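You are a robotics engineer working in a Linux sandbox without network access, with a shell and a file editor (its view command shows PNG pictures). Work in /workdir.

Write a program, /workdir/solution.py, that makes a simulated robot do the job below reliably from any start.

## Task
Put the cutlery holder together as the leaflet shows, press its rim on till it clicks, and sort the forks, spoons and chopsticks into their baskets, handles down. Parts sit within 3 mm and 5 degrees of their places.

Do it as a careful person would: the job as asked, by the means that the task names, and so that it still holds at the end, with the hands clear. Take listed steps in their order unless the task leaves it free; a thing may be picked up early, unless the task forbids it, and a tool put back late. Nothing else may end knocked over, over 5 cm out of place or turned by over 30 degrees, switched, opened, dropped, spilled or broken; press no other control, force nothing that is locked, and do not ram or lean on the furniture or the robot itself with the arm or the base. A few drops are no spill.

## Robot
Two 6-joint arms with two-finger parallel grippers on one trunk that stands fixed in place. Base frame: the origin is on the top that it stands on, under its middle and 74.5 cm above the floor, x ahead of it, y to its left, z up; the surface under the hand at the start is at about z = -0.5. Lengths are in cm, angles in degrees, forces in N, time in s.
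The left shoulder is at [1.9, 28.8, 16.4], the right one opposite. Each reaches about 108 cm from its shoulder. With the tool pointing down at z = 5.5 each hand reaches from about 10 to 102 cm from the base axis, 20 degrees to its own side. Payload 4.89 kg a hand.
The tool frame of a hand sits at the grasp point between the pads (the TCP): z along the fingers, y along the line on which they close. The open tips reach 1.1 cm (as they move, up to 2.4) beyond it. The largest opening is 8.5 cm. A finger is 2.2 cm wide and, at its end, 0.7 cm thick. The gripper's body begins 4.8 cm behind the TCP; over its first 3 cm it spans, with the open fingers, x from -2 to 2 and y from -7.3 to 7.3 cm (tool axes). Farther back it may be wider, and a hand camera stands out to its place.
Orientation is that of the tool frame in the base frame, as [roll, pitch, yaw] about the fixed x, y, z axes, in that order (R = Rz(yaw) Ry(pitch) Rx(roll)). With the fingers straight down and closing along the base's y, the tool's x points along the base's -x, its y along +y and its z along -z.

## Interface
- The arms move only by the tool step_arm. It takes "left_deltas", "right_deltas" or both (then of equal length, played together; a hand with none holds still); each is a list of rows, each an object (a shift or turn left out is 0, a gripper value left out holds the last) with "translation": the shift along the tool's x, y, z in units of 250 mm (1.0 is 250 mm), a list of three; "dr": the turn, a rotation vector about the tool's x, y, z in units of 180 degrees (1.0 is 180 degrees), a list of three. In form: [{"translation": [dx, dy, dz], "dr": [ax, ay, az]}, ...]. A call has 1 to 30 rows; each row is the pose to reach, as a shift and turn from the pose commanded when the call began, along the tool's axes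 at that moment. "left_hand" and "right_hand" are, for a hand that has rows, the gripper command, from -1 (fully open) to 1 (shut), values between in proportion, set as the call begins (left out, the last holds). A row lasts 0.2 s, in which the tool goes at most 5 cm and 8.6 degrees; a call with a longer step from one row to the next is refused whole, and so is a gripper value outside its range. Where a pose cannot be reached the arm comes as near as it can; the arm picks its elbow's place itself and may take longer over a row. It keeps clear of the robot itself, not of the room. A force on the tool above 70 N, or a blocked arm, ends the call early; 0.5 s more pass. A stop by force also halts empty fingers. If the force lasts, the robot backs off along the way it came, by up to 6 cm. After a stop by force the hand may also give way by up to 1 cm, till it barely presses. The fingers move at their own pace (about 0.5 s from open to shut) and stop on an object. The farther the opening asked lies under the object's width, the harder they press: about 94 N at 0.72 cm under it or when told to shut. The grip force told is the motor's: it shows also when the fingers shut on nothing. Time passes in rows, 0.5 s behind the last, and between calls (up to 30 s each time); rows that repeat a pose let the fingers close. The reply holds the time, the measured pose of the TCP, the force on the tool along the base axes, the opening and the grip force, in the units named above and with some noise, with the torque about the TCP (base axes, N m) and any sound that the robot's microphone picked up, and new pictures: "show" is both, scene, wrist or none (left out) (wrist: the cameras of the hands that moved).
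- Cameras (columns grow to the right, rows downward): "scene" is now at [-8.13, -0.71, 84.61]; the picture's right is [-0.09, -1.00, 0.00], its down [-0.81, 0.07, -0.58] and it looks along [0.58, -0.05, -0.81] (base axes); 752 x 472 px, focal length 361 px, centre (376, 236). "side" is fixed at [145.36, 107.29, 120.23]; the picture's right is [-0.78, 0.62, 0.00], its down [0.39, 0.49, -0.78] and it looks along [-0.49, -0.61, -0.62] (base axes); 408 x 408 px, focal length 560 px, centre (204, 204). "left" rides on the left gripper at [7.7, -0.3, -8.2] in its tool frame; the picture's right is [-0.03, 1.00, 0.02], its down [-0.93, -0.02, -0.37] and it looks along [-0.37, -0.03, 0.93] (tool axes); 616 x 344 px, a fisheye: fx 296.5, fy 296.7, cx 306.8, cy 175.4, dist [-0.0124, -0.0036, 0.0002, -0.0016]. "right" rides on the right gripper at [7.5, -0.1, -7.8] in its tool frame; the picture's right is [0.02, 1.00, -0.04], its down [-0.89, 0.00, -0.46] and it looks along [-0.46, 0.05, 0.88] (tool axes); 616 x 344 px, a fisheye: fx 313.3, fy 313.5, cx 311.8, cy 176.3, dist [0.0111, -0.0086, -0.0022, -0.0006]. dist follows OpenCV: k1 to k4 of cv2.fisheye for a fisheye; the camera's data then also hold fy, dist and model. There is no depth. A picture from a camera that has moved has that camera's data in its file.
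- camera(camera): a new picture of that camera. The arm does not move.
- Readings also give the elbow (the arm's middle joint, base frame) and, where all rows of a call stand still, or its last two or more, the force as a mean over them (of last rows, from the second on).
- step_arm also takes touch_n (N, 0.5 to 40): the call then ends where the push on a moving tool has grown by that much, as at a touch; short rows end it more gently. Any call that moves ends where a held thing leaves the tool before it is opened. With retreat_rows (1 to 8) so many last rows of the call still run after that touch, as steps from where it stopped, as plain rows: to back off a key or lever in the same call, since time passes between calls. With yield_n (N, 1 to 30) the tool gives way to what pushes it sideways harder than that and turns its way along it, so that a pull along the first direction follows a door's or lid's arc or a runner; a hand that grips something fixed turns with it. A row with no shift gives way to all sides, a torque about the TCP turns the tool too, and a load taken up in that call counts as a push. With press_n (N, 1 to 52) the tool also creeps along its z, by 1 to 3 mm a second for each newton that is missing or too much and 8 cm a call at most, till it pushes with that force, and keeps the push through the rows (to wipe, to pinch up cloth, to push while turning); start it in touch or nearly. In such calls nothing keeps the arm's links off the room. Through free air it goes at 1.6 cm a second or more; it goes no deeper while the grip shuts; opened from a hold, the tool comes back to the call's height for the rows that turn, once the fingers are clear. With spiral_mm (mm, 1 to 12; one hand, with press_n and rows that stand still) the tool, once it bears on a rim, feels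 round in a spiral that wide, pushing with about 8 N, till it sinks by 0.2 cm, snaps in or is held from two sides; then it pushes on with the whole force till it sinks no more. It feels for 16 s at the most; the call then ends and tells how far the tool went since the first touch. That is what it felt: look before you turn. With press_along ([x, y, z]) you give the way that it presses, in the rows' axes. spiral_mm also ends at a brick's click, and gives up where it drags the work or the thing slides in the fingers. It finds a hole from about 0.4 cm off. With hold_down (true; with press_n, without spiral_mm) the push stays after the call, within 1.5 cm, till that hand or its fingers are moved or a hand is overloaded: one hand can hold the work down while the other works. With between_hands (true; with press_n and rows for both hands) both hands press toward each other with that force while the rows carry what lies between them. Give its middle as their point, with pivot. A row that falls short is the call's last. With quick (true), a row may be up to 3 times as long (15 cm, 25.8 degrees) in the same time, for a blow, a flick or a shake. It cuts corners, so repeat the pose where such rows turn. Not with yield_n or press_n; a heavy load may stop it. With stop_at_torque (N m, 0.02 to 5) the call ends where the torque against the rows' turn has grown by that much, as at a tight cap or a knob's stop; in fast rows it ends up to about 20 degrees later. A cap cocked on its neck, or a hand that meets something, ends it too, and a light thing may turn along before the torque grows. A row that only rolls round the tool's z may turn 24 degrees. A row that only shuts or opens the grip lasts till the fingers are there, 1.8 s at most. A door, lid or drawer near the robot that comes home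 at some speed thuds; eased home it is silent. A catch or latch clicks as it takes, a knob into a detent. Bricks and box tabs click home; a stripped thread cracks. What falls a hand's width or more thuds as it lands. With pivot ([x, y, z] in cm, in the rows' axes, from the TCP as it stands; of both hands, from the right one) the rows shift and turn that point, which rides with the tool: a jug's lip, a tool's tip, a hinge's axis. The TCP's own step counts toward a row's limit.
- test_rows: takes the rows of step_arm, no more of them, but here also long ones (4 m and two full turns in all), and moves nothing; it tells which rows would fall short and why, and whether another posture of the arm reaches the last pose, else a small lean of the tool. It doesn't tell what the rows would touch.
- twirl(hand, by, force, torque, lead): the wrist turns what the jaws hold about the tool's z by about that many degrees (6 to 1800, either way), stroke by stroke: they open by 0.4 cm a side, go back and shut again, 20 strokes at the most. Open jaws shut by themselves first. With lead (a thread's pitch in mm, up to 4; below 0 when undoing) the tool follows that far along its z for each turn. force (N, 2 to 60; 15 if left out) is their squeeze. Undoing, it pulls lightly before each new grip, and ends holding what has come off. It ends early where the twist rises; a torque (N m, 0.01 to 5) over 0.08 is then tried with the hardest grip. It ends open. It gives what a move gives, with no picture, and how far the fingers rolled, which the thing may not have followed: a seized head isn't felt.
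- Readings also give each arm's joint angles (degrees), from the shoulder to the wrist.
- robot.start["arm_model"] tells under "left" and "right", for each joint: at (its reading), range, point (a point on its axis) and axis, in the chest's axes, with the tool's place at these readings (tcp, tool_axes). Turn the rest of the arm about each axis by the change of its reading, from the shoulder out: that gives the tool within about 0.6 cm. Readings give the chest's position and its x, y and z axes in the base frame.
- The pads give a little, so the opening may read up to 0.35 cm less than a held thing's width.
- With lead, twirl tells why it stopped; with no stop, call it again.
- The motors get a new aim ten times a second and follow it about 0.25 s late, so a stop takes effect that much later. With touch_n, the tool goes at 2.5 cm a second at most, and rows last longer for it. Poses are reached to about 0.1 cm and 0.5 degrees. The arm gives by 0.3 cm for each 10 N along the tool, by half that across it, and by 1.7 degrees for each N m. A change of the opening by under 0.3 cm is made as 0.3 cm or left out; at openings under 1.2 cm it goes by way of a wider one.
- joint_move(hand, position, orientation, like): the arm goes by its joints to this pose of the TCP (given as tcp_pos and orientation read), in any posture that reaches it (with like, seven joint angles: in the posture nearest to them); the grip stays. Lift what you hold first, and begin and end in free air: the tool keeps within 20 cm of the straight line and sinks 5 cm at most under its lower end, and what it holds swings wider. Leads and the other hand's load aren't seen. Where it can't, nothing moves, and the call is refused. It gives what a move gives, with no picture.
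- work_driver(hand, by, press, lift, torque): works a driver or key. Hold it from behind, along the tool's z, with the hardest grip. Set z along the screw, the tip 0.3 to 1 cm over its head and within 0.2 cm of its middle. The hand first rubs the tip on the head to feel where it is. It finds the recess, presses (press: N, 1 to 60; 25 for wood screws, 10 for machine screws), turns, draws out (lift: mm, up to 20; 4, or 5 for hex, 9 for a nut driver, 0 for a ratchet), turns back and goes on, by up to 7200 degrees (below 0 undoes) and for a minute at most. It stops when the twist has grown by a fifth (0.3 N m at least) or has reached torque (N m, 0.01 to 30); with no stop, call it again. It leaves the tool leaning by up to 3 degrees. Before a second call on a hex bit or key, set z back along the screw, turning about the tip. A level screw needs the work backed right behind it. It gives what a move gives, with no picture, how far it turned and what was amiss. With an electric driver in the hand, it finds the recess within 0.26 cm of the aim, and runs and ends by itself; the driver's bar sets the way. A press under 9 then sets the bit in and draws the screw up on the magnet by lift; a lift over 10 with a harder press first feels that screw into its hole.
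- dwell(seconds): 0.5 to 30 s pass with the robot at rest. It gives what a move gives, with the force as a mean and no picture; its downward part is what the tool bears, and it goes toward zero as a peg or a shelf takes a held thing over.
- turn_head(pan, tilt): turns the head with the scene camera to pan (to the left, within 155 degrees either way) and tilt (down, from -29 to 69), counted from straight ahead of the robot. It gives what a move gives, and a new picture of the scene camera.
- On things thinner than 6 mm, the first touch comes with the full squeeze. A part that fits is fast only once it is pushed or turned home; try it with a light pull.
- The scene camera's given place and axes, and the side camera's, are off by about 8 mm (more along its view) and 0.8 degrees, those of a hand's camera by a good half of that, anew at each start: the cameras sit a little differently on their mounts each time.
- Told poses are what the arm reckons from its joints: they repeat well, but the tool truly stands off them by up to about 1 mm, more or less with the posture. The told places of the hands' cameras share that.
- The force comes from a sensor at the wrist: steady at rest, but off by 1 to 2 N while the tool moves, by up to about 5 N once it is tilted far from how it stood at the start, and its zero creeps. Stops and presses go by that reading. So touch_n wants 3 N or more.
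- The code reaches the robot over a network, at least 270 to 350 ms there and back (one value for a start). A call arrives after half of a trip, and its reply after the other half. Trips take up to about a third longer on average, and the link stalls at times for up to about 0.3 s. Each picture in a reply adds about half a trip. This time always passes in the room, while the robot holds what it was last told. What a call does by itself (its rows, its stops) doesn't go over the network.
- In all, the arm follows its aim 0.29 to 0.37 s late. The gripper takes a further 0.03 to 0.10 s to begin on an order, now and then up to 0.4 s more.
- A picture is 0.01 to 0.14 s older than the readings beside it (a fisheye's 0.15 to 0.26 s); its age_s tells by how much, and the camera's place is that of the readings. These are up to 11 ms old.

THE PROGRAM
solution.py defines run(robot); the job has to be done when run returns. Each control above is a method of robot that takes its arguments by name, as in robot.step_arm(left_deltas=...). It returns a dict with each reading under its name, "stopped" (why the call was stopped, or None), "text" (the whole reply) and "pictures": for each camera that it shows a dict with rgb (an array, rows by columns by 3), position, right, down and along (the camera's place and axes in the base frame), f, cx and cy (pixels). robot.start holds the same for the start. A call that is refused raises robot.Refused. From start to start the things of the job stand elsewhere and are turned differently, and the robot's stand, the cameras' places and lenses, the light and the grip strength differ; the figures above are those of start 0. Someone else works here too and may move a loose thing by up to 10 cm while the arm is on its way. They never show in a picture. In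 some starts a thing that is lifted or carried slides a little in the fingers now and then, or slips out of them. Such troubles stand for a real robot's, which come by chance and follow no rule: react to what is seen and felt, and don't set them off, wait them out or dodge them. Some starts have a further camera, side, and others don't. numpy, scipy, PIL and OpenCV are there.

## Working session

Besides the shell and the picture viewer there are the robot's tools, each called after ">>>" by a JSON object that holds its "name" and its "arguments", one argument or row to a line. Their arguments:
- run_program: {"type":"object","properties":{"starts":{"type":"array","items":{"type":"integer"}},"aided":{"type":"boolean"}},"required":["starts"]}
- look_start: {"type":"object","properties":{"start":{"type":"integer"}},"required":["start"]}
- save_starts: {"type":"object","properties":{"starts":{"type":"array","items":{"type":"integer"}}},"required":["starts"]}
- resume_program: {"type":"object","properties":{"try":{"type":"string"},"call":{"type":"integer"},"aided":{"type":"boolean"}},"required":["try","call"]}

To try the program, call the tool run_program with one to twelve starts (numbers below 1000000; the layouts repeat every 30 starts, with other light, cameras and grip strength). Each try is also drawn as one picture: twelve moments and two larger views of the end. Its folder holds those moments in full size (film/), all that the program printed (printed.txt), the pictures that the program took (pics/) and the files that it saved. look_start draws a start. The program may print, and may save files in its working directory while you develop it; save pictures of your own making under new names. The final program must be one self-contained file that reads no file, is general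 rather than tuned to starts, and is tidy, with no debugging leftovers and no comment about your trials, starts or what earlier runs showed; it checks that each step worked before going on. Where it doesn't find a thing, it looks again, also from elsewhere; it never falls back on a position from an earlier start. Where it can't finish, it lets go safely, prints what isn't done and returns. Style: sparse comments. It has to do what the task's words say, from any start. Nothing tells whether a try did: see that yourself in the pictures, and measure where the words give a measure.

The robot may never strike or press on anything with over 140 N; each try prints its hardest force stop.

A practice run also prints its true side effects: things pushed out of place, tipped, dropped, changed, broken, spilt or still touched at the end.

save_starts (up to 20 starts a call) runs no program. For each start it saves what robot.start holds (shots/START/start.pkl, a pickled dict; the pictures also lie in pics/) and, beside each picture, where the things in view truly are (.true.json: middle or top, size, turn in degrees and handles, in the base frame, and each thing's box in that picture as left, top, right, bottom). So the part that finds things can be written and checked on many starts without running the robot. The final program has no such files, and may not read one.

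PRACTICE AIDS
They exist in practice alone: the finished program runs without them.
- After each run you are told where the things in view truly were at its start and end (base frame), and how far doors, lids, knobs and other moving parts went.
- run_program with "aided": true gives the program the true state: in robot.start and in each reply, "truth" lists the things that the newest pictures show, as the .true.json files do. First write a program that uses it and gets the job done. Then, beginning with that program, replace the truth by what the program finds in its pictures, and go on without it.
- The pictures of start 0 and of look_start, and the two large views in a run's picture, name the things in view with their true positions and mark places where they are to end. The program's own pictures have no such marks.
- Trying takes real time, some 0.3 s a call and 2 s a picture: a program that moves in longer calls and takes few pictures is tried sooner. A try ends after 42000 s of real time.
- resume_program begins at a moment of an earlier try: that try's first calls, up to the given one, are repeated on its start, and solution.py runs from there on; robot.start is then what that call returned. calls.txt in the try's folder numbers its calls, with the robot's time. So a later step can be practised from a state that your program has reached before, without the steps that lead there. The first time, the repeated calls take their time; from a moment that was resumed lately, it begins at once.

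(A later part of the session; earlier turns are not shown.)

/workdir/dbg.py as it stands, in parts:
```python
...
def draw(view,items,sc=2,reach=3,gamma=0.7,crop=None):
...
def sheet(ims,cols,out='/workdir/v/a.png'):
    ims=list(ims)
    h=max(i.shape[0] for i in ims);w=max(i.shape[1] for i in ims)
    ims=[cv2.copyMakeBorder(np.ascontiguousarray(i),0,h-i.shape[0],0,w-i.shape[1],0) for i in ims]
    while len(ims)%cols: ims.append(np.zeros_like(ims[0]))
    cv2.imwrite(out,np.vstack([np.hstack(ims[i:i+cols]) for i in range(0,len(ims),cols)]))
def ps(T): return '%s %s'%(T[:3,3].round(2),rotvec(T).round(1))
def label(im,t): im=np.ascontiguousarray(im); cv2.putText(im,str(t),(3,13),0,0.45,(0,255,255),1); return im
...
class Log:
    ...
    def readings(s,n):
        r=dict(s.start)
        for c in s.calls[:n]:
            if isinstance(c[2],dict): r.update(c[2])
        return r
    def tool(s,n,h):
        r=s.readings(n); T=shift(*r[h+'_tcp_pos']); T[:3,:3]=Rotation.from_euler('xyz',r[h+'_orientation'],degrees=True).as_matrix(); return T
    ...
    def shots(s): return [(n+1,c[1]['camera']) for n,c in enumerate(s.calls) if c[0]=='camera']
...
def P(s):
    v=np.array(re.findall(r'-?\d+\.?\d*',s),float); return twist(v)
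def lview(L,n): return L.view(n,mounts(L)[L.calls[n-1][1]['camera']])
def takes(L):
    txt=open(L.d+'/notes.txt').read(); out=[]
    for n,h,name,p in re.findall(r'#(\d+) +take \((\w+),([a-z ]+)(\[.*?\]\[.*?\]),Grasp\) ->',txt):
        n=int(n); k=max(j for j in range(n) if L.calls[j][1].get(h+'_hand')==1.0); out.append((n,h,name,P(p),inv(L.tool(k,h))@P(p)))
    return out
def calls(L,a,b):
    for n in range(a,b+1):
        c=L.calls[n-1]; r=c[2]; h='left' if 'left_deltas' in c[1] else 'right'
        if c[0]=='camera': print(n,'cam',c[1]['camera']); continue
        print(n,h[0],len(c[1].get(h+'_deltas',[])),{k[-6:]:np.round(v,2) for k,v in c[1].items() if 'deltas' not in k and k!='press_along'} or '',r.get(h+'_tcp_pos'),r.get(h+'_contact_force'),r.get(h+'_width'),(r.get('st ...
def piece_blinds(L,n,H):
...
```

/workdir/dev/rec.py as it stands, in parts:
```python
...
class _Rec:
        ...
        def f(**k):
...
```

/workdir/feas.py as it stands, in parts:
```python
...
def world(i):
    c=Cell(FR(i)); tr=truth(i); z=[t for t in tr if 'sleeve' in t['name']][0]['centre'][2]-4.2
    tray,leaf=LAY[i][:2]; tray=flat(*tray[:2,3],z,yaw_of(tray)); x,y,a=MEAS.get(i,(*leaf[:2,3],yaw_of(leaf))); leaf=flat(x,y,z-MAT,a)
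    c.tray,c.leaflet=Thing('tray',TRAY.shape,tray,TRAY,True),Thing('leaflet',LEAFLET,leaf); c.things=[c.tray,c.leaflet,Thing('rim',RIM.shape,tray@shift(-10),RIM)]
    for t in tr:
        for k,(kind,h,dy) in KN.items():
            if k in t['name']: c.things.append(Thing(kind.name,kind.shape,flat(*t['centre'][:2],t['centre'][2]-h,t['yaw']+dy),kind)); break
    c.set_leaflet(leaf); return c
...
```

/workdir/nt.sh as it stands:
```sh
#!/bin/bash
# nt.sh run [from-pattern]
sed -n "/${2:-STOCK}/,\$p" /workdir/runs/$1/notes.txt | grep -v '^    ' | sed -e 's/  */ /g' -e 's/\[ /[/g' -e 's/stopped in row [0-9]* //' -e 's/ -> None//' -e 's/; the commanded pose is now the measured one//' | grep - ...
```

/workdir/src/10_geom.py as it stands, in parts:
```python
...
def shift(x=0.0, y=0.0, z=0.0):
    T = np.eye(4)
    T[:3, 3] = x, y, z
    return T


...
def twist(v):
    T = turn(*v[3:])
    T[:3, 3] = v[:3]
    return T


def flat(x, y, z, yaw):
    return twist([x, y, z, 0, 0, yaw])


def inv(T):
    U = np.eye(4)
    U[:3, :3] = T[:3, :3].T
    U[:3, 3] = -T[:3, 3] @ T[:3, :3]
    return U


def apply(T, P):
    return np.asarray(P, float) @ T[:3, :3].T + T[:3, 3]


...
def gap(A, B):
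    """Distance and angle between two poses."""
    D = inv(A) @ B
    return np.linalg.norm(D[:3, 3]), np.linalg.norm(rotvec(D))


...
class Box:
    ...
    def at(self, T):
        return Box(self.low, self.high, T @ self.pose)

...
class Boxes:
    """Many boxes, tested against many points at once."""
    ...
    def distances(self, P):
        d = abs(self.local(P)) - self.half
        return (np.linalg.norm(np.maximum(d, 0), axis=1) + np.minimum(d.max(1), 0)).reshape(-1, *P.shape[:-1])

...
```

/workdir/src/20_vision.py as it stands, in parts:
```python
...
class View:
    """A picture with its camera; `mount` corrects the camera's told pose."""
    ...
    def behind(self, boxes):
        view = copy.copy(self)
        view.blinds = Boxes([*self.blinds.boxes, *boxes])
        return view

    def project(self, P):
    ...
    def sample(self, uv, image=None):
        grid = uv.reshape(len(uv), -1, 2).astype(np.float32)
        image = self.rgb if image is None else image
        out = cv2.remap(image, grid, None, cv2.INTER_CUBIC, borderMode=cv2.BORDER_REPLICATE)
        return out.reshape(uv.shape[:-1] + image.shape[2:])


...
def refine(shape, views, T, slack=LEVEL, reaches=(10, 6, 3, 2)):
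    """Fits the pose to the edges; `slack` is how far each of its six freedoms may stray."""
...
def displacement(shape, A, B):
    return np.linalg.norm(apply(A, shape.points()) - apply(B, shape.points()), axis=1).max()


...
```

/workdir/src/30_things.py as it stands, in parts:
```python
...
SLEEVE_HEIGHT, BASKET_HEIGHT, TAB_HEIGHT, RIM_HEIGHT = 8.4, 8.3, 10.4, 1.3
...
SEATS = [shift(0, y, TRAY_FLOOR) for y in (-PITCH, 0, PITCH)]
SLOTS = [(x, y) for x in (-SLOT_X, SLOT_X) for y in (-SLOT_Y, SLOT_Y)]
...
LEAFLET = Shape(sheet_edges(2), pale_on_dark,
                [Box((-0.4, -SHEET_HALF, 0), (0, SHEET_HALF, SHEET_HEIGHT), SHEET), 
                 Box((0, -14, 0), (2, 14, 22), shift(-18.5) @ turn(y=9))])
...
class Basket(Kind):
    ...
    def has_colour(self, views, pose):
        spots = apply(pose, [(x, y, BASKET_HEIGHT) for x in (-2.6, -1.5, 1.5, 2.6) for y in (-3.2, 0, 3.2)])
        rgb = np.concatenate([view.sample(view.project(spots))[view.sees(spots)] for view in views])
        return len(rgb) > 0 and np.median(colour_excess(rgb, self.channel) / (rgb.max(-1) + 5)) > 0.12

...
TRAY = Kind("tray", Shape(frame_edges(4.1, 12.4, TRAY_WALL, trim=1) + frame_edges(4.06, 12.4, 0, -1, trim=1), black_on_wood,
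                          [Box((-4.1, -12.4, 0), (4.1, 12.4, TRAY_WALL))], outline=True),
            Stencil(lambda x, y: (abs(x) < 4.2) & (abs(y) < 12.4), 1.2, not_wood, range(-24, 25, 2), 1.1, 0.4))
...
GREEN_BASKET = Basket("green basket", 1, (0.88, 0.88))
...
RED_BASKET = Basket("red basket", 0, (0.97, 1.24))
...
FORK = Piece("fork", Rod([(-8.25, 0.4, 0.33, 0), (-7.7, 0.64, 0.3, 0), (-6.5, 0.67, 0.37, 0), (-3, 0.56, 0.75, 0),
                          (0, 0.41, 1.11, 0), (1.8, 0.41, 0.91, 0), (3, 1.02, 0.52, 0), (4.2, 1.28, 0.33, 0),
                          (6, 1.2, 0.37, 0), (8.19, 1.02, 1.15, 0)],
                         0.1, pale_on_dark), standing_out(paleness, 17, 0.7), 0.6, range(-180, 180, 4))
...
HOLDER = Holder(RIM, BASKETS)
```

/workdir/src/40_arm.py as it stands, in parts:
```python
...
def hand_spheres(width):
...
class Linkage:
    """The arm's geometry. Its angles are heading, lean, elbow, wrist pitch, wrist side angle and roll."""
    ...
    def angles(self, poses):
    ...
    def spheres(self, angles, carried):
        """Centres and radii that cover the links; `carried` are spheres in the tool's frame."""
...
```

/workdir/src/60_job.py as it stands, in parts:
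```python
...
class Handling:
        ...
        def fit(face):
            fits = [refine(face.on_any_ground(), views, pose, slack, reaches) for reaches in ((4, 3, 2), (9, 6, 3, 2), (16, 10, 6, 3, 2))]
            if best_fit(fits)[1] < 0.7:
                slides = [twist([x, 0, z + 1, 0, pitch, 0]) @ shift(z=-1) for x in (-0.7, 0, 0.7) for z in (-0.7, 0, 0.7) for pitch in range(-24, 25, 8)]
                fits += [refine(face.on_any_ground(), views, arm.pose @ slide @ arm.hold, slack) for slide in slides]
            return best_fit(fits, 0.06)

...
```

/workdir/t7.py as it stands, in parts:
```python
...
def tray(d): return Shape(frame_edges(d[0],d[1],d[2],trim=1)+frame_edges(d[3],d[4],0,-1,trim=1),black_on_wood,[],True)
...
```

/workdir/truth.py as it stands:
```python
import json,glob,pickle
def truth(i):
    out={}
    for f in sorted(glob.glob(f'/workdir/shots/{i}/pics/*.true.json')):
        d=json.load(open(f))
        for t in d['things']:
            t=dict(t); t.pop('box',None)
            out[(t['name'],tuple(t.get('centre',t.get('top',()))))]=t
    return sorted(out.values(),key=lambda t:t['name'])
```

View /workdir/runs/020_start127/film.png

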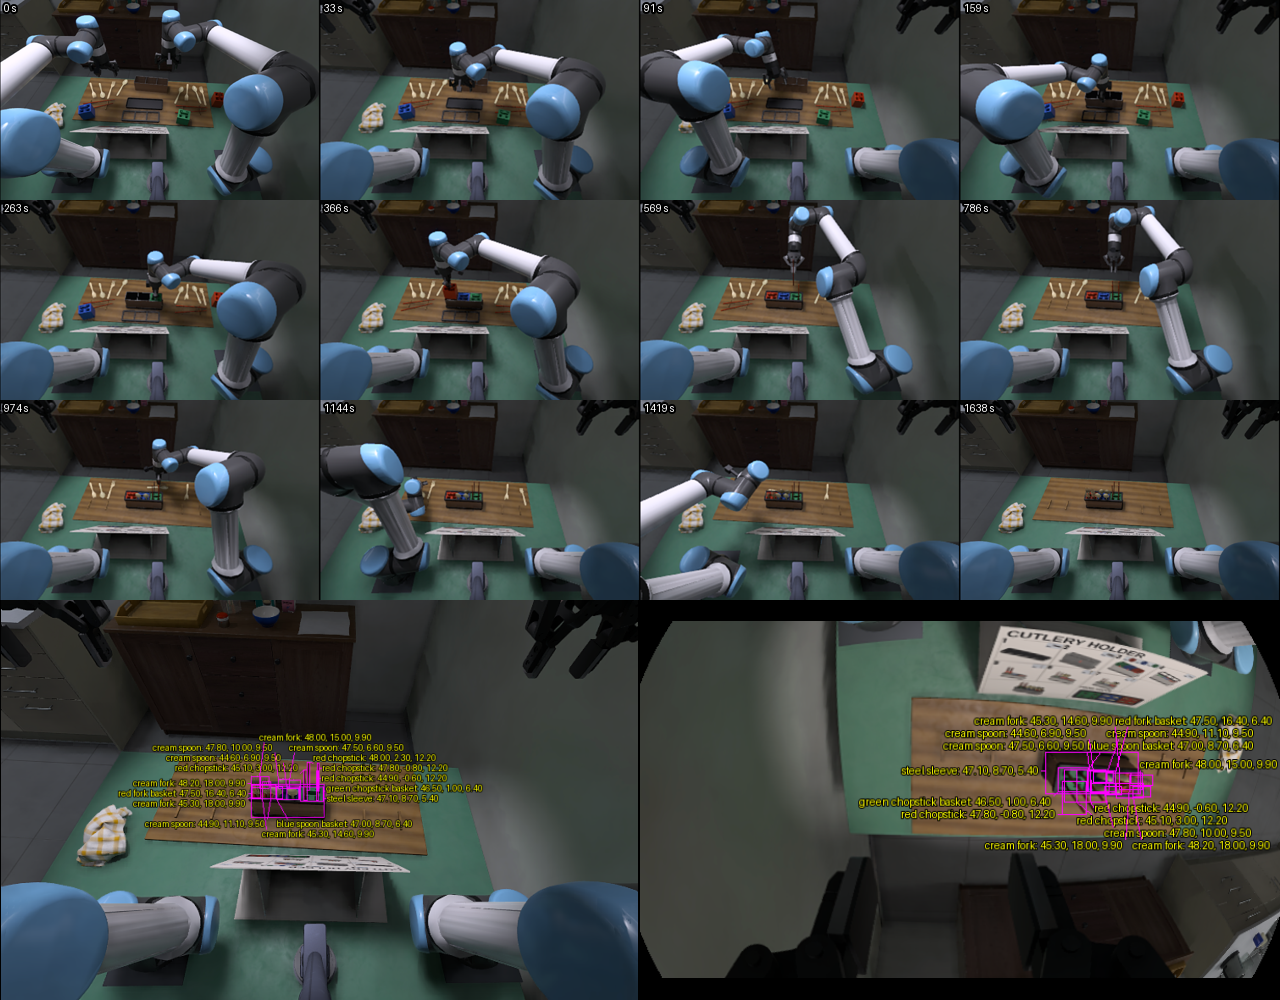

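```bash
cd /workdir && cat feas.py | head -24; head -c 300 trays.json; ls shots/7 shots/7/pics; cat > t.py <<'E'
from feas import *
ims=[]
for i in (7,3,9,0,19,12):
    c=world(i); st=pickle.load(open('shots/%d/start.pkl'%i,'rb')); v=View(st['pictures']['scene'])
    im=np.ascontiguousarray((255*(v.rgb/255)**.5).astype(np.uint8)[:,:,::-1])
    for y,col in ((-82,(0,255,255)),(-72,(255,0,255))):
        for z in (-74.5,-.8):
            p=v.project(apply(c.tray.pose,[(x,y,z) for x in range(-30,200,12)]))
            for q in p: cv2.circle(im,tuple(q.round().astype(int)),1,col,-1)
    ims.append(label(im[:,330:],'%d %s'%(i,ps(c.tray.pose))))
sheet(ims,3)
E
python t.py
```

```text
from dbg import *
LAY=pickle.load(open('/workdir/layout.pkl','rb'))
KN={'sleeve':(SLEEVE,4.2,90),'green':(GREEN_BASKET,5.2,90),'blue':(BLUE_BASKET,5.2,90),'red fork':(RED_BASKET,5.2,90),'red chop':(CHOPSTICK,1.1,0),'cream spoon':(SPOON,.6,0),'cream fork':(FORK,.6,0)}
MEAS={19:(26.0,10.2,0.7),3:(30.5,13.0,6.5),7:(30.7,15.6,-1.8),9:(26.1,-9.4,-1.1),29:(28.6,-8.6,-5.5),2:(30.5,-8.6,8.7),13:(37.1,12.3,-3.6),0:(34.0,-3.8,4.6)}
class FR:
    Refused=KeyError
    def __init__(s,i): s.start=pickle.load(open('/workdir/shots/%d/start.pkl'%i,'rb'))
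def world(i):
    c=Cell(FR(i)); tr=truth(i); z=[t for t in tr if 'sleeve' in t['name']][0]['centre'][2]-4.2
    tray,leaf=LAY[i][:2]; tray=flat(*tray[:2,3],z,yaw_of(tray)); x,y,a=MEAS.get(i,(*leaf[:2,3],yaw_of(leaf))); leaf=flat(x,y,z-MAT,a)
    c.tray,c.leaflet=Thing('tray',TRAY.shape,tray,TRAY,True),Thing('leaflet',LEAFLET,leaf); c.things=[c.tray,c.leaflet,Thing('rim',RIM.shape,tray@shift(-10),RIM)]
    for t in tr:
        for k,(kind,h,dy) in KN.items():
            if k in t['name']: c.things.append(Thing(kind.name,kind.shape,flat(*t['centre'][:2],t['centre'][2]-h,t['yaw']+dy),kind)); break
    c.set_leaflet(leaf); return c
def why(arm,poses,outfit,ignore):
    c=arm.cell; r=arm.clearance(poses,outfit,ignore).min(0); away=[*ignore,*(a.load for a in c.arms)]
    names=['post','behind','wall','top']+['unk']*len(c.unknown)+[t.name for t in c.things if t not in away for b in t.shape.boxes]+['self','other']
    return 'reach' if r.min()<-90 else '%s %.1f'%(names[r.argmin()],r.min())
{"0": [50.2, -1.5999999999999943, 5.0, 0.3], "1": [45.8, -2.799999999999997, 3.0, 0.4], "2": [47.400000000000006, -3.5999999999999943, 8.0, 0.4], "3": [47.8, 15.200000000000003, 6.0, 0.7], "4": [45.0, -4.0, -5.0, 0.0], "5": [47.0, 3.6000000000000014, 5.0, 0.1], "6": [43.8, 3.6000000000000014, -5.0, shots/7:
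pics
start.pkl

shots/7/pics:
000_left.json
000_left.png
000_left.true.json
000_right.json
000_right.png
000_right.true.json
000_scene.json
000_scene.png
000_scene.true.json
000_side.json
000_side.png
000_side.true.json
```

View /workdir/v/a.png

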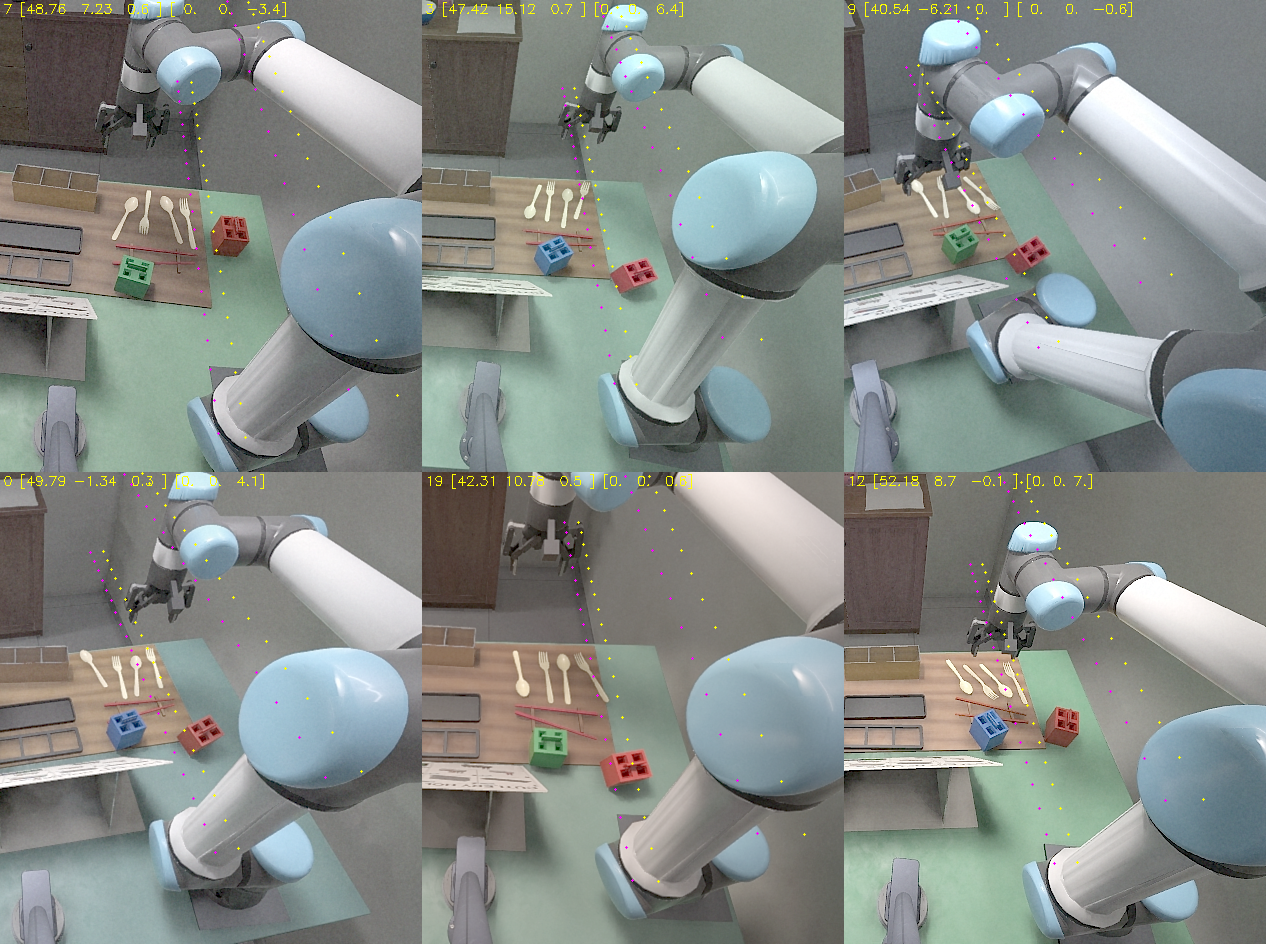

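```bash
cd /workdir && cat >> dbg.py <<'E'
def notes(L): return open(L.d+'/notes.txt').read()
def tray0(L): return P(re.findall(r'MOUNT \w+ \[.*?\] \S+ (.*)',notes(L))[-1])
def holder(L): return P(re.findall(r'stands \w+ (\[.*?\]\[.*?\])',notes(L))[-1])
def moves(L):
    lk={h:Linkage(np.add(L.start["chest position"], L.start["arm_model"][h]["point"][0])) for h in ('left','right')}
    for n,c in enumerate(L.calls,1):
        if c[0]=='step_arm' and isinstance(c[2],dict):
            h='left' if 'left_deltas' in c[1] else 'right'; r=c[2]
            T=shift(*r[h+'_tcp_pos']); T[:3,:3]=Rotation.from_euler('xyz',r[h+'_orientation'],degrees=True).as_matrix()
            a=lk[h].angles(T[None]); cs,rad=lk[h].spheres(a,hand_spheres(r[h+'_width'])); yield n,h,T,a[0],cs[0],rad,r
E
cat > t.py <<'E'
from dbg import *
for d in sorted(glob.glob('runs/02*')+glob.glob('runs/019*')):
    L=Log(d); H=tray0(L)
    print(d[-3:],'%.1f@%d'%min(((apply(inv(H),c)[:,1]-rad).min(),n) for n,h,T,a,c,rad,r in moves(L)),end=' | ')
L=Log('020_start129')
for n,h,T,a,c,rad,r in moves(L):
    if 149<n<156 or n==174:
        B=[b.at(flat(26.1,-9.4,-.8,-1.1)) for b in LEAFLET.boxes]+[Box((-12, -3.5, 0), (-4, 3.5, 95))]
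        D=Boxes(B).distances(c)-rad; print(n,h,T[:3,3],a.round(),D.min(1),D.argmin(1))
calls(L,165,180)
E
python t.py; ./nt.sh 020_start129 | sed -n '/^#14[0-9]/,/^#20[0-9]/p' | grep -v "touch$\|STOCK" | cut -c1-110;  ./nt.sh 020_start129 | grep leaflet
```

```text
t31 -69.6@669 | t35 -58.9@342 | t36 -70.1@588 | 120 -67.1@221 | 121 -64.7@503 | 122 -64.6@585 | 123 -65.6@146 | 124 -62.2@591 | 125 -60.5@705 | 127 -74.5@434 | 128 -65.6@80 | 129 -71.5@652 | 130 -73.7@619 | 131 -66.8@499 | 132 -67.5@127 | 150 right [ 23.99 -49.4   10.86] [-77. -27. 144. -33.   6.  -8.] [ 1.97  7.54 13.52] [ 5  6 19]
151 right [ 23.98 -49.41  10.88] [-78. -27. 144. -33.   6.  -8.] [ 2.03  7.6  13.38] [ 5  6 19]
152 right [ 23.98 -49.44  14.79] [-78. -31. 139. -32.   6.  -8.] [ 1.53  6.93 11.01] [ 6  6 19]
153 right [ 45.84 -35.31  23.38] [-23. -15. 121.  -7.  21.  61.] [-4.41 -2.37 14.09] [ 5  2 18]
154 right [42.22  0.52 23.09] [ 22.  -0. 119.  16.  32. 118.] [ 3.81  3.69 17.47] [5 2 2]
174 right [42.28  1.34 18.69] [ 23.   4. 121.  16.  31. 119.] [ 3.34  3.94 17.5 ] [ 6  2 18]
165 r 2  [42.25, 1.26, 21.25] [0.3, 1.2, -0.6] 0.38  
166 r 15 {'ouch_n': np.int64(6)} [42.23, 1.28, 18.78] [0.8, 0.9, 1.0] 0.38 row 11 
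167 r 22 {'ouch_n': np.int64(6)} [42.23, 1.26, 18.79] [0.2, 2.1, 1.2] 0.38 row 3  
168 r 5 {'ress_n': np.int64(12), 'ral_mm': np.int64(3)} [42.26, 1.16, 18.76] [1.0, 6.9, 9.7] 0.38  
169 r 22 {'ouch_n': np.int64(6)} [42.23, 1.14, 18.77] [1.1, 3.1, 1.7] 0.38 row 4  
170 r 8  [42.25, 1.0, 23.8] [0.3, 1.1, -1.2] 0.38  
171 cam right
172 r 5  [42.21, 1.25, 21.33] [0.6, 1.1, -0.2] 0.38  
173 r 2  [42.35, 1.31, 21.44] [0.1, 0.8, -0.6] 0.38  
174 r 15 {'ouch_n': np.int64(6)} [42.28, 1.34, 18.69] [0.7, 0.9, 1.1] 0.38 row 12 
175 r 22 {'ouch_n': np.int64(6)} [42.25, 1.31, 18.69] [0.1, 1.5, 1.3] 0.38 row 4  
176 r 5 {'ress_n': np.int64(12), 'ral_mm': np.int64(3)} [42.14, 1.38, 18.58] [1.7, 2.4, 6.5] 0.38  
177 r 21 {'ouch_n': np.int64(6)} [42.13, 1.46, 18.56] [0.7, 1.7, 0.6] 0.38 row 4  
178 r 8  [42.13, 1.39, 23.85] [0.3, 1.5, -1.1] 0.38  
179 r 19  [46.9, -29.56, 21.05] [0.3, 1.3, -0.5] 0.38  
180 r 18  [24.08, -49.37, 14.9] [0.2, 1.3, -0.8] 0.38  
#142 leaflet [26.19 1.4 -0.81][0. 0. -2.]
#142 slide_leaflet ([26.21 1.69 -0.81][0. 0. -1.4])
#142 PLAN red basket right tilt -35 open 3.0 cost 5.4
#145 confirm (red basket[25.61 -48.97 -0.3 ][-2.7 -8.8 15.4],(View)) -> 0.88
#148 confirm (red basket[25.68 -48.8 -0.26][-1.9 -9.5 15.7],(View,View)) -> 0.89
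#151 shut right 0.38
#152 TEXT the right upper arm leant on something, up to 4 N
#152 take (right,red basket[25.68 -48.8 -0.26][-1.9 -9.5 15.7],Grasp) ->
#153 TEXT the right upper arm leant on something, up to 17 N
#155 load red basket [0.01 -0.62 -0.64][0.4 0. -0. ] 0.79 1 0
#158 seat [-0.04 -0.05 6.43][-0.3 0.3 -0.2] [0.3 1.2 1.5]
#159 seat [-0.03 -0.1 6.43][-0.1 0.2 -0.1] [0.8 2. 1.1]
#160 TEXT the right tool went since the first touch: [-0.04, 0.26, -0.19]
#161 seat [-0.06 -0.08 6.21][-1.5 0.1 -0.4] [0.4 1.3 0.6]
#163 load red basket [-0.02 -0.13 0.06][-1. -0. 0.] 0.81 1 0
#166 seat [0.01 0.08 6.32][0.3 -0.1 0. ] [0.8 0.9 1. ]
#167 seat [0.01 0.08 6.33][0.4 -0.1 0. ] [0.2 2.1 1.2]
#168 TEXT the right tool went since the first touch: [0.0, -0.15, 0.01]
#169 seat [-0.03 0.08 6.31][1. 0. 1.4] [1.1 3.1 1.7]
#171 load red basket [-0.01 -0.14 0.07][-1. -0. -0.] 0.80 1 0
#174 seat [-0.03 0.08 6.23][-0. 0.3 -0.2] [0.7 0.9 1.1]
#175 seat [-0.01 0.07 6.23][0.1 0. -0.2] [0.1 1.5 1.3]
#176 TEXT the right tool went since the first touch: [-0.11, 0.05, -0.08]
#177 seat [-0.11 0.07 6.1 ][-0.6 -0.1 -1.3] [0.7 1.7 0.6]
#178 RETRY the red basket does not go into its place
#183 set_down (right,([23.99 -49.4 10.86][-90.8 -126.7 -36.9],[54.05 -6.76 11.86][-108.9 -106.3 -34.1],[54.08 
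#189 holder [-0.02 -0.38 0. ][0. 0. 0.4] 0.79
#189 sits red basket 0.24
#203 holder [-0.05 0.04 0. ][0. 0. -0.3] 0.76
#136 leaflet [26.25 1.66 -0.81][0. 0. -1.4]
#142 leaflet [26.19 1.4 -0.81][0. 0. -2.]
#142 slide_leaflet ([26.21 1.69 -0.81][0. 0. -1.4])
#651 leaflet [25.96 -9.51 -0.81][0. 0. -2.]
#656 leaflet [25.84 -9.3 -0.81][0. 0. -1.3]
#656 slide_leaflet ([25.94 -9.31 -0.81][0. 0. -1.4])
```

```bash
cd /workdir && ./nt.sh 020_start129 | sed -n '/^#203/,/^#22[5-9]/p' | grep -v "touch$\|STOCK" | cut -c1-110; cat > t.py <<'E'
from dbg import *
L=Log('020_start129')
for n,h,T,a,c,rad,r in moves(L):
    if 149<n<154 or 178<n<184:
        B=[b.at(flat(26.19,1.4,-.8,-2)) for b in LEAFLET.boxes]+[Box((-12, -3.5, 0), (-4, 3.5, 95))]
        D=Boxes(B).distances(c)-rad; print(n,h,T[:3,3],a.round(),D.min(1),D.argmin(1))
calls(L,151,158)
tk=[t for t in takes(L) if t[2]=='red basket']
ims=[label(draw(lview(L,n),[(RED_BASKET.shape,L.tool(n,'right')@tk[0][4])],sc=1),n) for n in (148,155,171)]
n=[n for n,h in L.shots() if n>tk[1][0]][0]; ims.append(label(draw(lview(L,n),[(RED_BASKET.shape,L.tool(n,'right')@tk[1][4])],sc=1),n))
sheet(ims,2)
E
python t.py
```

```text
#203 holder [-0.05 0.04 0. ][0. 0. -0.3] 0.76
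#203 PLAN red basket right tilt -20 open 3.0 cost 4.7
#205 confirm (red basket[25.28 -53.7 -0.45][1.1 -8.4 19.8],(View)) -> 0.92
#208 confirm (red basket[25.41 -53.61 -0.44][1.5 -9.2 19.8],(View,View)) -> 0.90
#211 shut right 0.38
#212 take (right,red basket[25.41 -53.61 -0.44][1.5 -9.2 19.8],Grasp) ->
#215 load red basket [-0.01 0.01 0.02][0.2 -0. 0. ] 0.94 1 0
#219 seat [-0.03 -0.02 -0.05][-0.1 -0.4 -179.9] [0.3 -0.1 1.7]
#226 holder [-0.03 -0.01 0. ][0. 0. -0.] 0.76
150 right [ 23.99 -49.4   10.86] [-77. -27. 144. -33.   6.  -8.] [ 9.63 16.82 13.52] [ 8  8 19]
151 right [ 23.98 -49.41  10.88] [-78. -27. 144. -33.   6.  -8.] [ 9.66 16.83 13.38] [ 8  8 19]
152 right [ 23.98 -49.44  14.79] [-78. -31. 139. -32.   6.  -8.] [ 8.57 15.7  11.01] [ 8  8 19]
153 right [ 45.84 -35.31  23.38] [-23. -15. 121.  -7.  21.  61.] [ 1.98  8.65 14.09] [ 2  2 18]
179 right [ 46.9  -29.56  21.05] [-15. -13. 124.  -2.  22.  73.] [ 2.08  7.95 15.08] [ 2  2 18]
180 right [ 24.08 -49.37  14.9 ] [-77. -31. 139. -32.   6.  -8.] [ 8.51 15.66 11.11] [ 8  8 19]
181 right [ 23.92 -49.43  11.31] [-77. -27. 143. -33.   6.  -8.] [ 9.62 16.81 13.46] [ 8  8 19]
182 right [ 23.92 -49.43  11.3 ] [-78. -27. 143. -33.   6.  -8.] [ 9.64 16.82 13.45] [ 8  8 19]
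183 right [ 23.92 -49.41  17.32] [-77. -32. 136. -33.   6.  -8.] [ 8.31 15.44 10.6 ] [ 8  8 19]
151 r 3 {'t_hand': np.float64(1.0)} [23.98, -49.41, 10.88] [0.3, 1.0, 0.7] 0.38  
152 r 4  [23.98, -49.44, 14.79] [0.7, -2.0, -4.8] 0.38  
153 r 21  [45.84, -35.31, 23.38] [0.3, 0.5, -0.3] 0.38  
154 r 20  [42.22, 0.52, 23.09] [0.3, 0.3, -0.5] 0.38  
155 cam right
156 r 4  [42.31, 1.3, 21.41] [0.5, 1.1, 0.1] 0.38  
157 r 2  [42.17, 1.21, 21.39] [0.2, 1.1, -1.0] 0.38  
158 r 15 {'ouch_n': np.int64(6)} [42.27, 1.28, 18.89] [0.3, 1.2, 1.5] 0.38 row 11 
```

View /workdir/v/a.png

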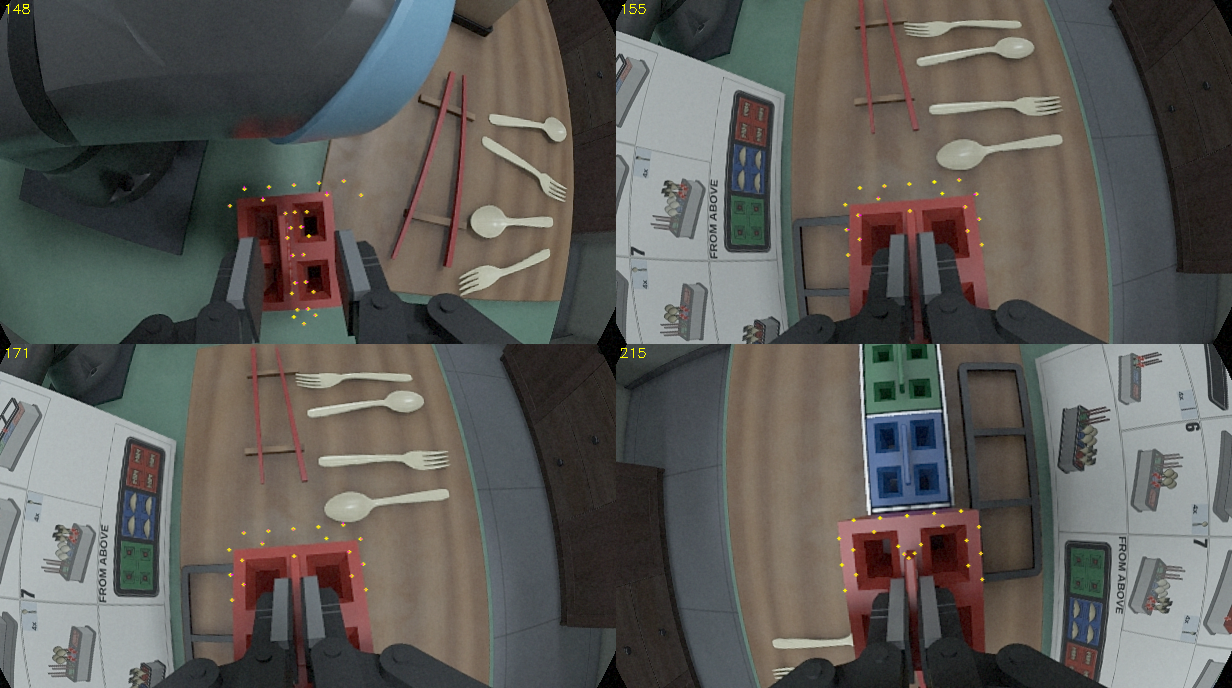

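```bash
cd /workdir && cat > t.py <<'E'
from dbg import *
L=Log('020_start129')
tk=[t for t in takes(L) if t[2]=='red basket']; hold=tk[0][4]
for n in (155,163,171):
    V=[lview(L,n)]; A=L.tool(n,'right')
    slides = [twist([x, 0, z + 1, 0, pitch, 0]) @ shift(z=-1) for x in (-0.7, 0, 0.7) for z in (-0.7, 0, 0.7) for pitch in range(-24, 25, 8)]
    F=sorted([refine(RED_BASKET.shape,V,A@s@hold,(.1,1,1,15,.3,.3)) for s in slides],key=lambda f:-f[1])
    print(n,[ps(inv(A@hold)@T)+' %.2f'%s for T,s in F[:12:4]])
ims=[]
L=Log('020_start128'); T=P('[31.16 -17.64 -0.14][-0.5 0.4 50.9]'); v=lview(L,81)
print(refine(GREEN_BASKET.shape,[v],T,Basket.slack)[1],GREEN_BASKET.has_colour([v],T),v.sample(v.project(apply(T,[(2.6,0,8.3),(-2.6,0,8.3),(1.5,0,8.3)]))))
ims.append(label(draw(v,[(GREEN_BASKET.shape,T)],sc=1),128))
for s,n in ((123,496),(125,498),(125,737),(120,242)):
    L=Log('020_start%d'%s); ims.append(label(draw(lview(L,n).behind(piece_blinds(L,n,holder(L))),[(HOLDER.shape,holder(L))],sc=1),(s,n)))
L=Log('020_start127'); ims.append(label(draw(lview(L,559),[(FORK.shape,P('[59.03 8.09 0.46][-0.4 0.4 86.7]'))],sc=1),(127,559)))
sheet(ims,2)
E
python t.py
```

```text
155 ['[ 0.   -3.4   0.64] [-16.7  -0.   -0. ] 0.97', '[ 0.   -4.59  1.59] [-27.9  -0.   -0.1] 0.94', '[ 0.   -2.83  0.44] [-16.5  -0.   -0.1] 0.89']
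163 ['[-0.02 -3.41  0.62] [-16.9  -0.   -0. ] 0.95', '[-0.02 -2.86  0.42] [-16.9  -0.   -0. ] 0.92', '[-0.02 -3.91  1.21] [-26.5  -0.   -0.1] 0.87']
171 ['[-0.   -2.59  0.15] [-10.2  -0.   -0. ] 0.94', '[-0.   -3.11  0.6 ] [-18.9  -0.   -0.1] 0.91', '[-0.   -3.49  0.7 ] [-17.6  -0.   -0.1] 0.88']
0.832115542260224 False [[ 89.22 130.87 117.85]
 [ 87.83 128.11 116.09]
 [ 85.62 120.27 112.13]]
```

View /workdir/v/a.png

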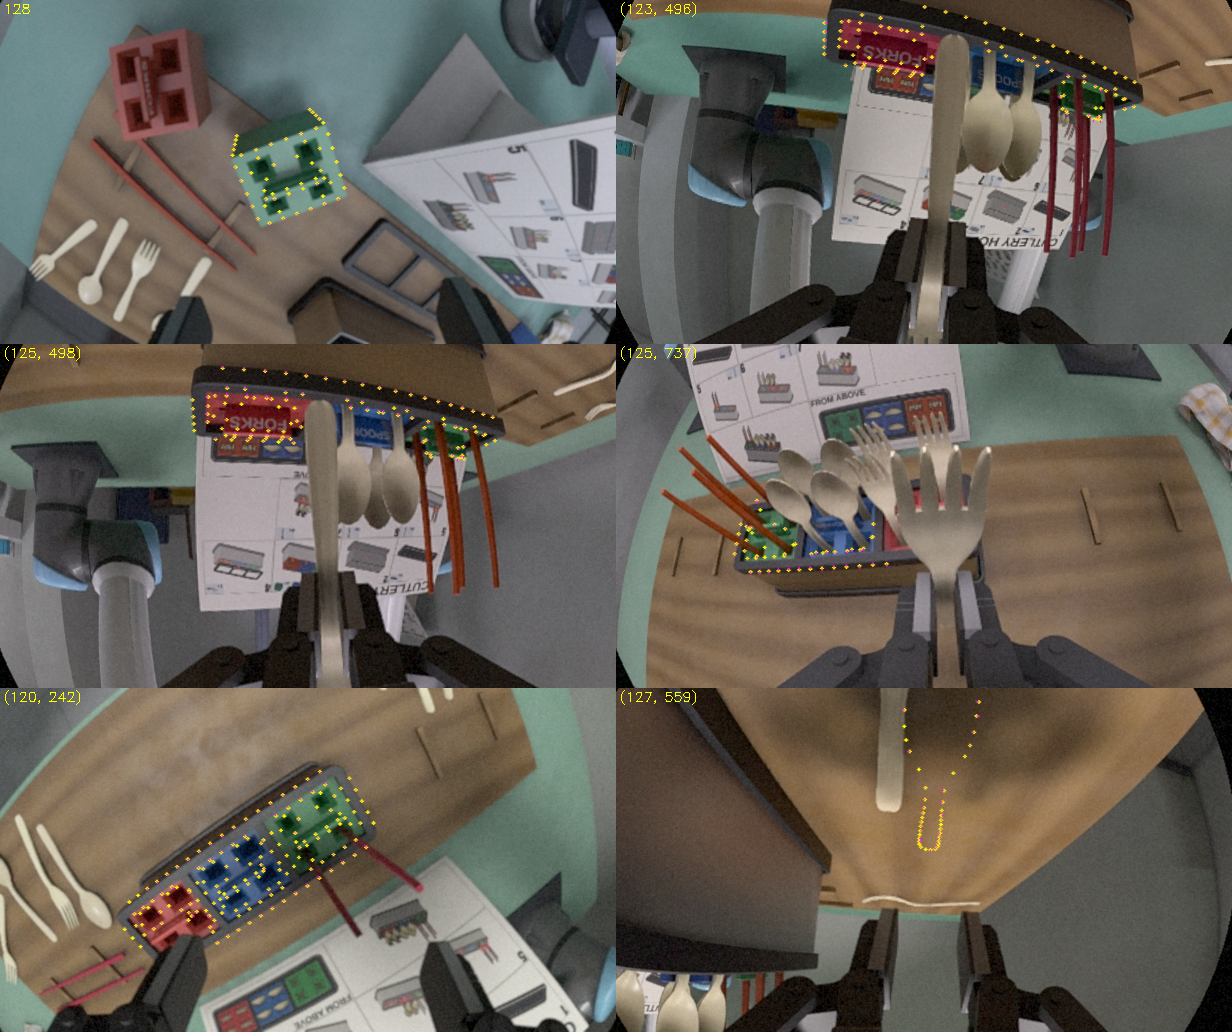

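```bash
cd /workdir && for d in runs/020*; do grep filled $d/notes.txt | awk '{printf "%s ", $3}' | sed 's/0\././g'; echo; done; cat > t.py <<'E'
from dbg import *
R=[]
for d in sorted(glob.glob('runs/020*'))[int(sys.argv[1])::2]:
    L=Log(d); txt=notes(L)
    if 'stands' not in txt: continue
    H=holder(L); out=[]
    for a,k,n in re.findall(r'#(\d+) load (?:spoon|fork).* (\d) \d\n#(\d+) holder',txt)[1::2][:5]:
        n=int(n); B=piece_blinds(L,n,H); V=[lview(L,m).behind(B) for m in [m for m,h in L.shots() if m<=n][-int(k)-1:]]
        row=[]
        for W in (V[-1:],V[:-1],V):
            T,s=HOLDER.fit(HOLDER.shape,W,H,(4,3,2))
            F=[HOLDER.fit(HOLDER.shape,W,H@shift(x,y),(6,4,3,2)) for x,y in ((.9,0),(-.9,0),(0,.9),(0,-.9))]
            row+=[s,max([q for U,q in F if gap(U,H)[0]>.4],default=0),displacement(TRAY.shape,H,T)]
        R.append(row)
R=np.array(R); print(len(R)); print(np.percentile(R,[0,10,50,90,100],axis=0))
E
export OMP_NUM_THREADS=1; timeout 500 python t.py 0 > v/o0 & timeout 500 python t.py 1 > v/o1; wait; cat v/o0 v/o1
```

```text
.15 .05 .05 .26 .18 .53 .29 .31 .26 .34 .36 .21 .17 
.15 -.06 .14 .27 .33 .49 .72 -.08 .44 .29 .32 .25 .29 -.07 -.11 .30 
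.15 .14 .44 .26 .30 -.07 .31 .29 .23 .32 .29 .27 .19 
.16 .22 .35 -.06 .39 .75 .41 .44 .26 -.05 -.05 -.05 -.05 
.27 -.06 .17 .59 .34 .46 .53 .44 .23 .43 .34 .28 .19 
.21 .21 .37 .37 .45 .30 .41 .39 -.03 -.04 .03 .34 .28 .29 -.06 .21 
.17 .15 .29 .16 .55 .19 .38 -.08 .30 .19 .18 -.04 .20 .16 

.16 .18 .25 .27 .50 .27 .29 .34 .29 .25 .26 .19 
.15 .21 .21 .33 .37 .28 .43 .30 .27 .24 .32 .18 
.20 .14 .37 .30 .33 .27 .46 .35 .61 .22 .31 .23 
.18 .21 .27 .21 .36 .38 .38 .40 .26 .24 .23 .17 
21
[[0.55 0.36 0.03 0.53 0.39 0.04 0.55 0.37 0.03]
 [0.59 0.39 0.04 0.56 0.43 0.07 0.59 0.43 0.06]
 [0.7  0.48 0.12 0.65 0.54 0.13 0.7  0.5  0.12]
 [0.77 0.53 0.18 0.76 0.58 0.48 0.77 0.56 0.2 ]
 [0.82 0.62 0.2  0.78 0.65 1.31 0.81 0.6  0.27]]
22
[[0.43 0.38 0.01 0.49 0.42 0.05 0.51 0.35 0.02]
 [0.47 0.43 0.08 0.51 0.43 0.1  0.53 0.42 0.1 ]
 [0.67 0.49 0.19 0.65 0.52 0.2  0.69 0.52 0.2 ]
 [0.72 0.53 0.35 0.72 0.63 0.41 0.73 0.57 0.42]
 [0.75 0.58 0.42 0.79 0.71 0.65 0.76 0.64 0.5 ]]
```

```bash
cd /workdir && cat > t.py <<'E'
from dbg import *
ims=[]
for s,n,j in ((120,242,1),(121,0,1),(125,-1,8),(131,0,1)):
    L=Log('020_start%d'%s); F=re.findall(r'#(\d+) filled (\S+)',notes(L))
    if n<=0: n=[int(a) for a,b in F if b==('0.14' if n==0 else '0.03')][0]
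    v=lview(L,n); seat=holder(L)@SEATS[j//4]@shift(*SLOTS[j%4],BASKET_HEIGHT+.7); c=v.project(seat[:3,3])
    im=cv2.resize(cv2.getRectSubPix(v.rgb,(60,60),tuple(map(float,c))).astype(np.uint8)[:,:,::-1],None,fx=5,fy=5,interpolation=cv2.INTER_CUBIC)
    for q in v.project(apply(seat,[(x,y,0) for x in (-.5,.5) for y in (-.8,.8)])): cv2.circle(im,tuple(((q-c)*5+150).astype(int)),2,(0,255,255),-1)
    ims.append(label(im,(s,n)))
sheet(ims,4)
L=Log('020_start122'); calls(L,344,351); print(L.readings(348)['left_orientation'],ps(tray0(L)))
E
python t.py; ./nt.sh 020_start122 | sed -n '/^#351/,/^#38[0-9]/p' | cut -c1-130; ./nt.sh 020_start123 | grep STOCK | head -2;  grep -h STOCK runs/020_start127/notes.txt | head -2
```

```text
344 l 3 {'t_hand': np.float64(0.39)} [55.35, 32.95, 14.58] [-1.9, -0.7, 1.3] 2.56  
345 l 8  [54.72, 29.13, 8.61] [-2.6, -0.8, 2.2] 2.56  
346 cam left
347 l 4  [54.67, 29.12, 6.57] [-2.7, -0.2, 2.4] 2.56  
348 l 11 {'ouch_n': np.int64(5)} [54.66, 29.14, 3.09] [-2.8, -0.3, 2.6] 2.56  
349 l 3 {'t_hand': np.float64(1.0)} [54.66, 29.14, 3.1] [-3.0, -0.4, 2.5] 0.0  
350 l 3 {'t_hand': np.float64(0.39)} [54.66, 29.14, 3.09] [-3.0, -0.4, 2.6] 2.59  
351 l 5  [54.63, 29.14, 10.11] [-2.4, -0.6, 1.6] 2.59  
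[179.6, -34.7, -171.3] [46.18 -3.07  0.35] [0.  0.  6.4]
#351 RETRY the fingers missed the spoon
#355 holder [0.18 0.31 0. ][0. 0. 0.2] 0.81
#355 filled -0.07
#368 holder [-0.09 -0.16 0. ][0. 0. -0.] 0.78
#368 STOCK fo(60,-33,-0.2) sp(61,-27,-0.2) sp(62,-36,-0.2) fo(55,22,-0.1) fo(59,-43,-0.0) fo(50,44,-0.3) sp(56,36,-0.2)
#368 PLAN spoon left tilt 25 open 2.6 cost 4.9
#371 confirm (spoon[56.11 35.45 0.39][-0. -0.1 -21.8],(View)) -> 0.77
#374 confirm (spoon[56.2 35.53 0.16][-0.1 -0.4 -21.8],(View,View)) -> 0.70
#377 shut left 1.01
#378 take (left,spoon[56.2 35.53 0.16][-0.1 -0.4 -21.8],Grasp) ->
#385 load spoon [0. 0.11 -0.06][0.8 -0. -0.2] 0.56 2 0
#56 STOCK fo(55,42,-0.0) fo(65,-23,-0.2) sp(52,47,-0.1) ch(38,46,0.1) ch(43,46,0.1) sp(61,-8,-0.2) ri(37,14,0.0) re(38,-35,-1.0) fo(62,-13,-0.1) gr(47,57,-0.1) sp(61,-18,-0.3) fo(56,59,-0.2) sp(54,33,
#309 STOCK sp(61,-8,-0.1) sp(61,-18,-0.1) sp(52,47,-0.1) fo(63,-13,-0.2) fo(55,42,-0.1) fo(65,-23,-0.2) sp(54,33,-0.2) ch(46,-17,0.2) fo(56,59,-0.4)
#58 STOCK ch(44,-23,0.1) sp(59,41,-0.0) sp(62,26,-0.1) sp(55,-15,-0.2) ch(49,40,0.0) fo(54,-33,-0.3) fo(59,47,-0.1) ri(37,11,0.0) ch(41,-22,0.1) re(48,-41,-0.9) sl(61,4,0.0) sp(55,-28,-0.3) bl(38,44,-0.0) fo(60,34,0.0) fo(58,-21,-0.2) ch(44,40,-0.2)
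#97 STOCK sp(59,41,-0.0) sp(55,-28,0.0) sp(62,26,-0.0) fo(60,34,-0.0) re(48,-41,-0.9) fo(54,-33,0.0) gr(35,-16,-0.2) sp(55,-15,-0.2) ch(41,-22,0.1) bl(38,44,-0.2) ch(44,-23,0.2) fo(59,47,-0.0) ch(44,40,-0.1) ch(49,40,0.1) ri(37,11,0.0) fo(57,-22,0.1)
```

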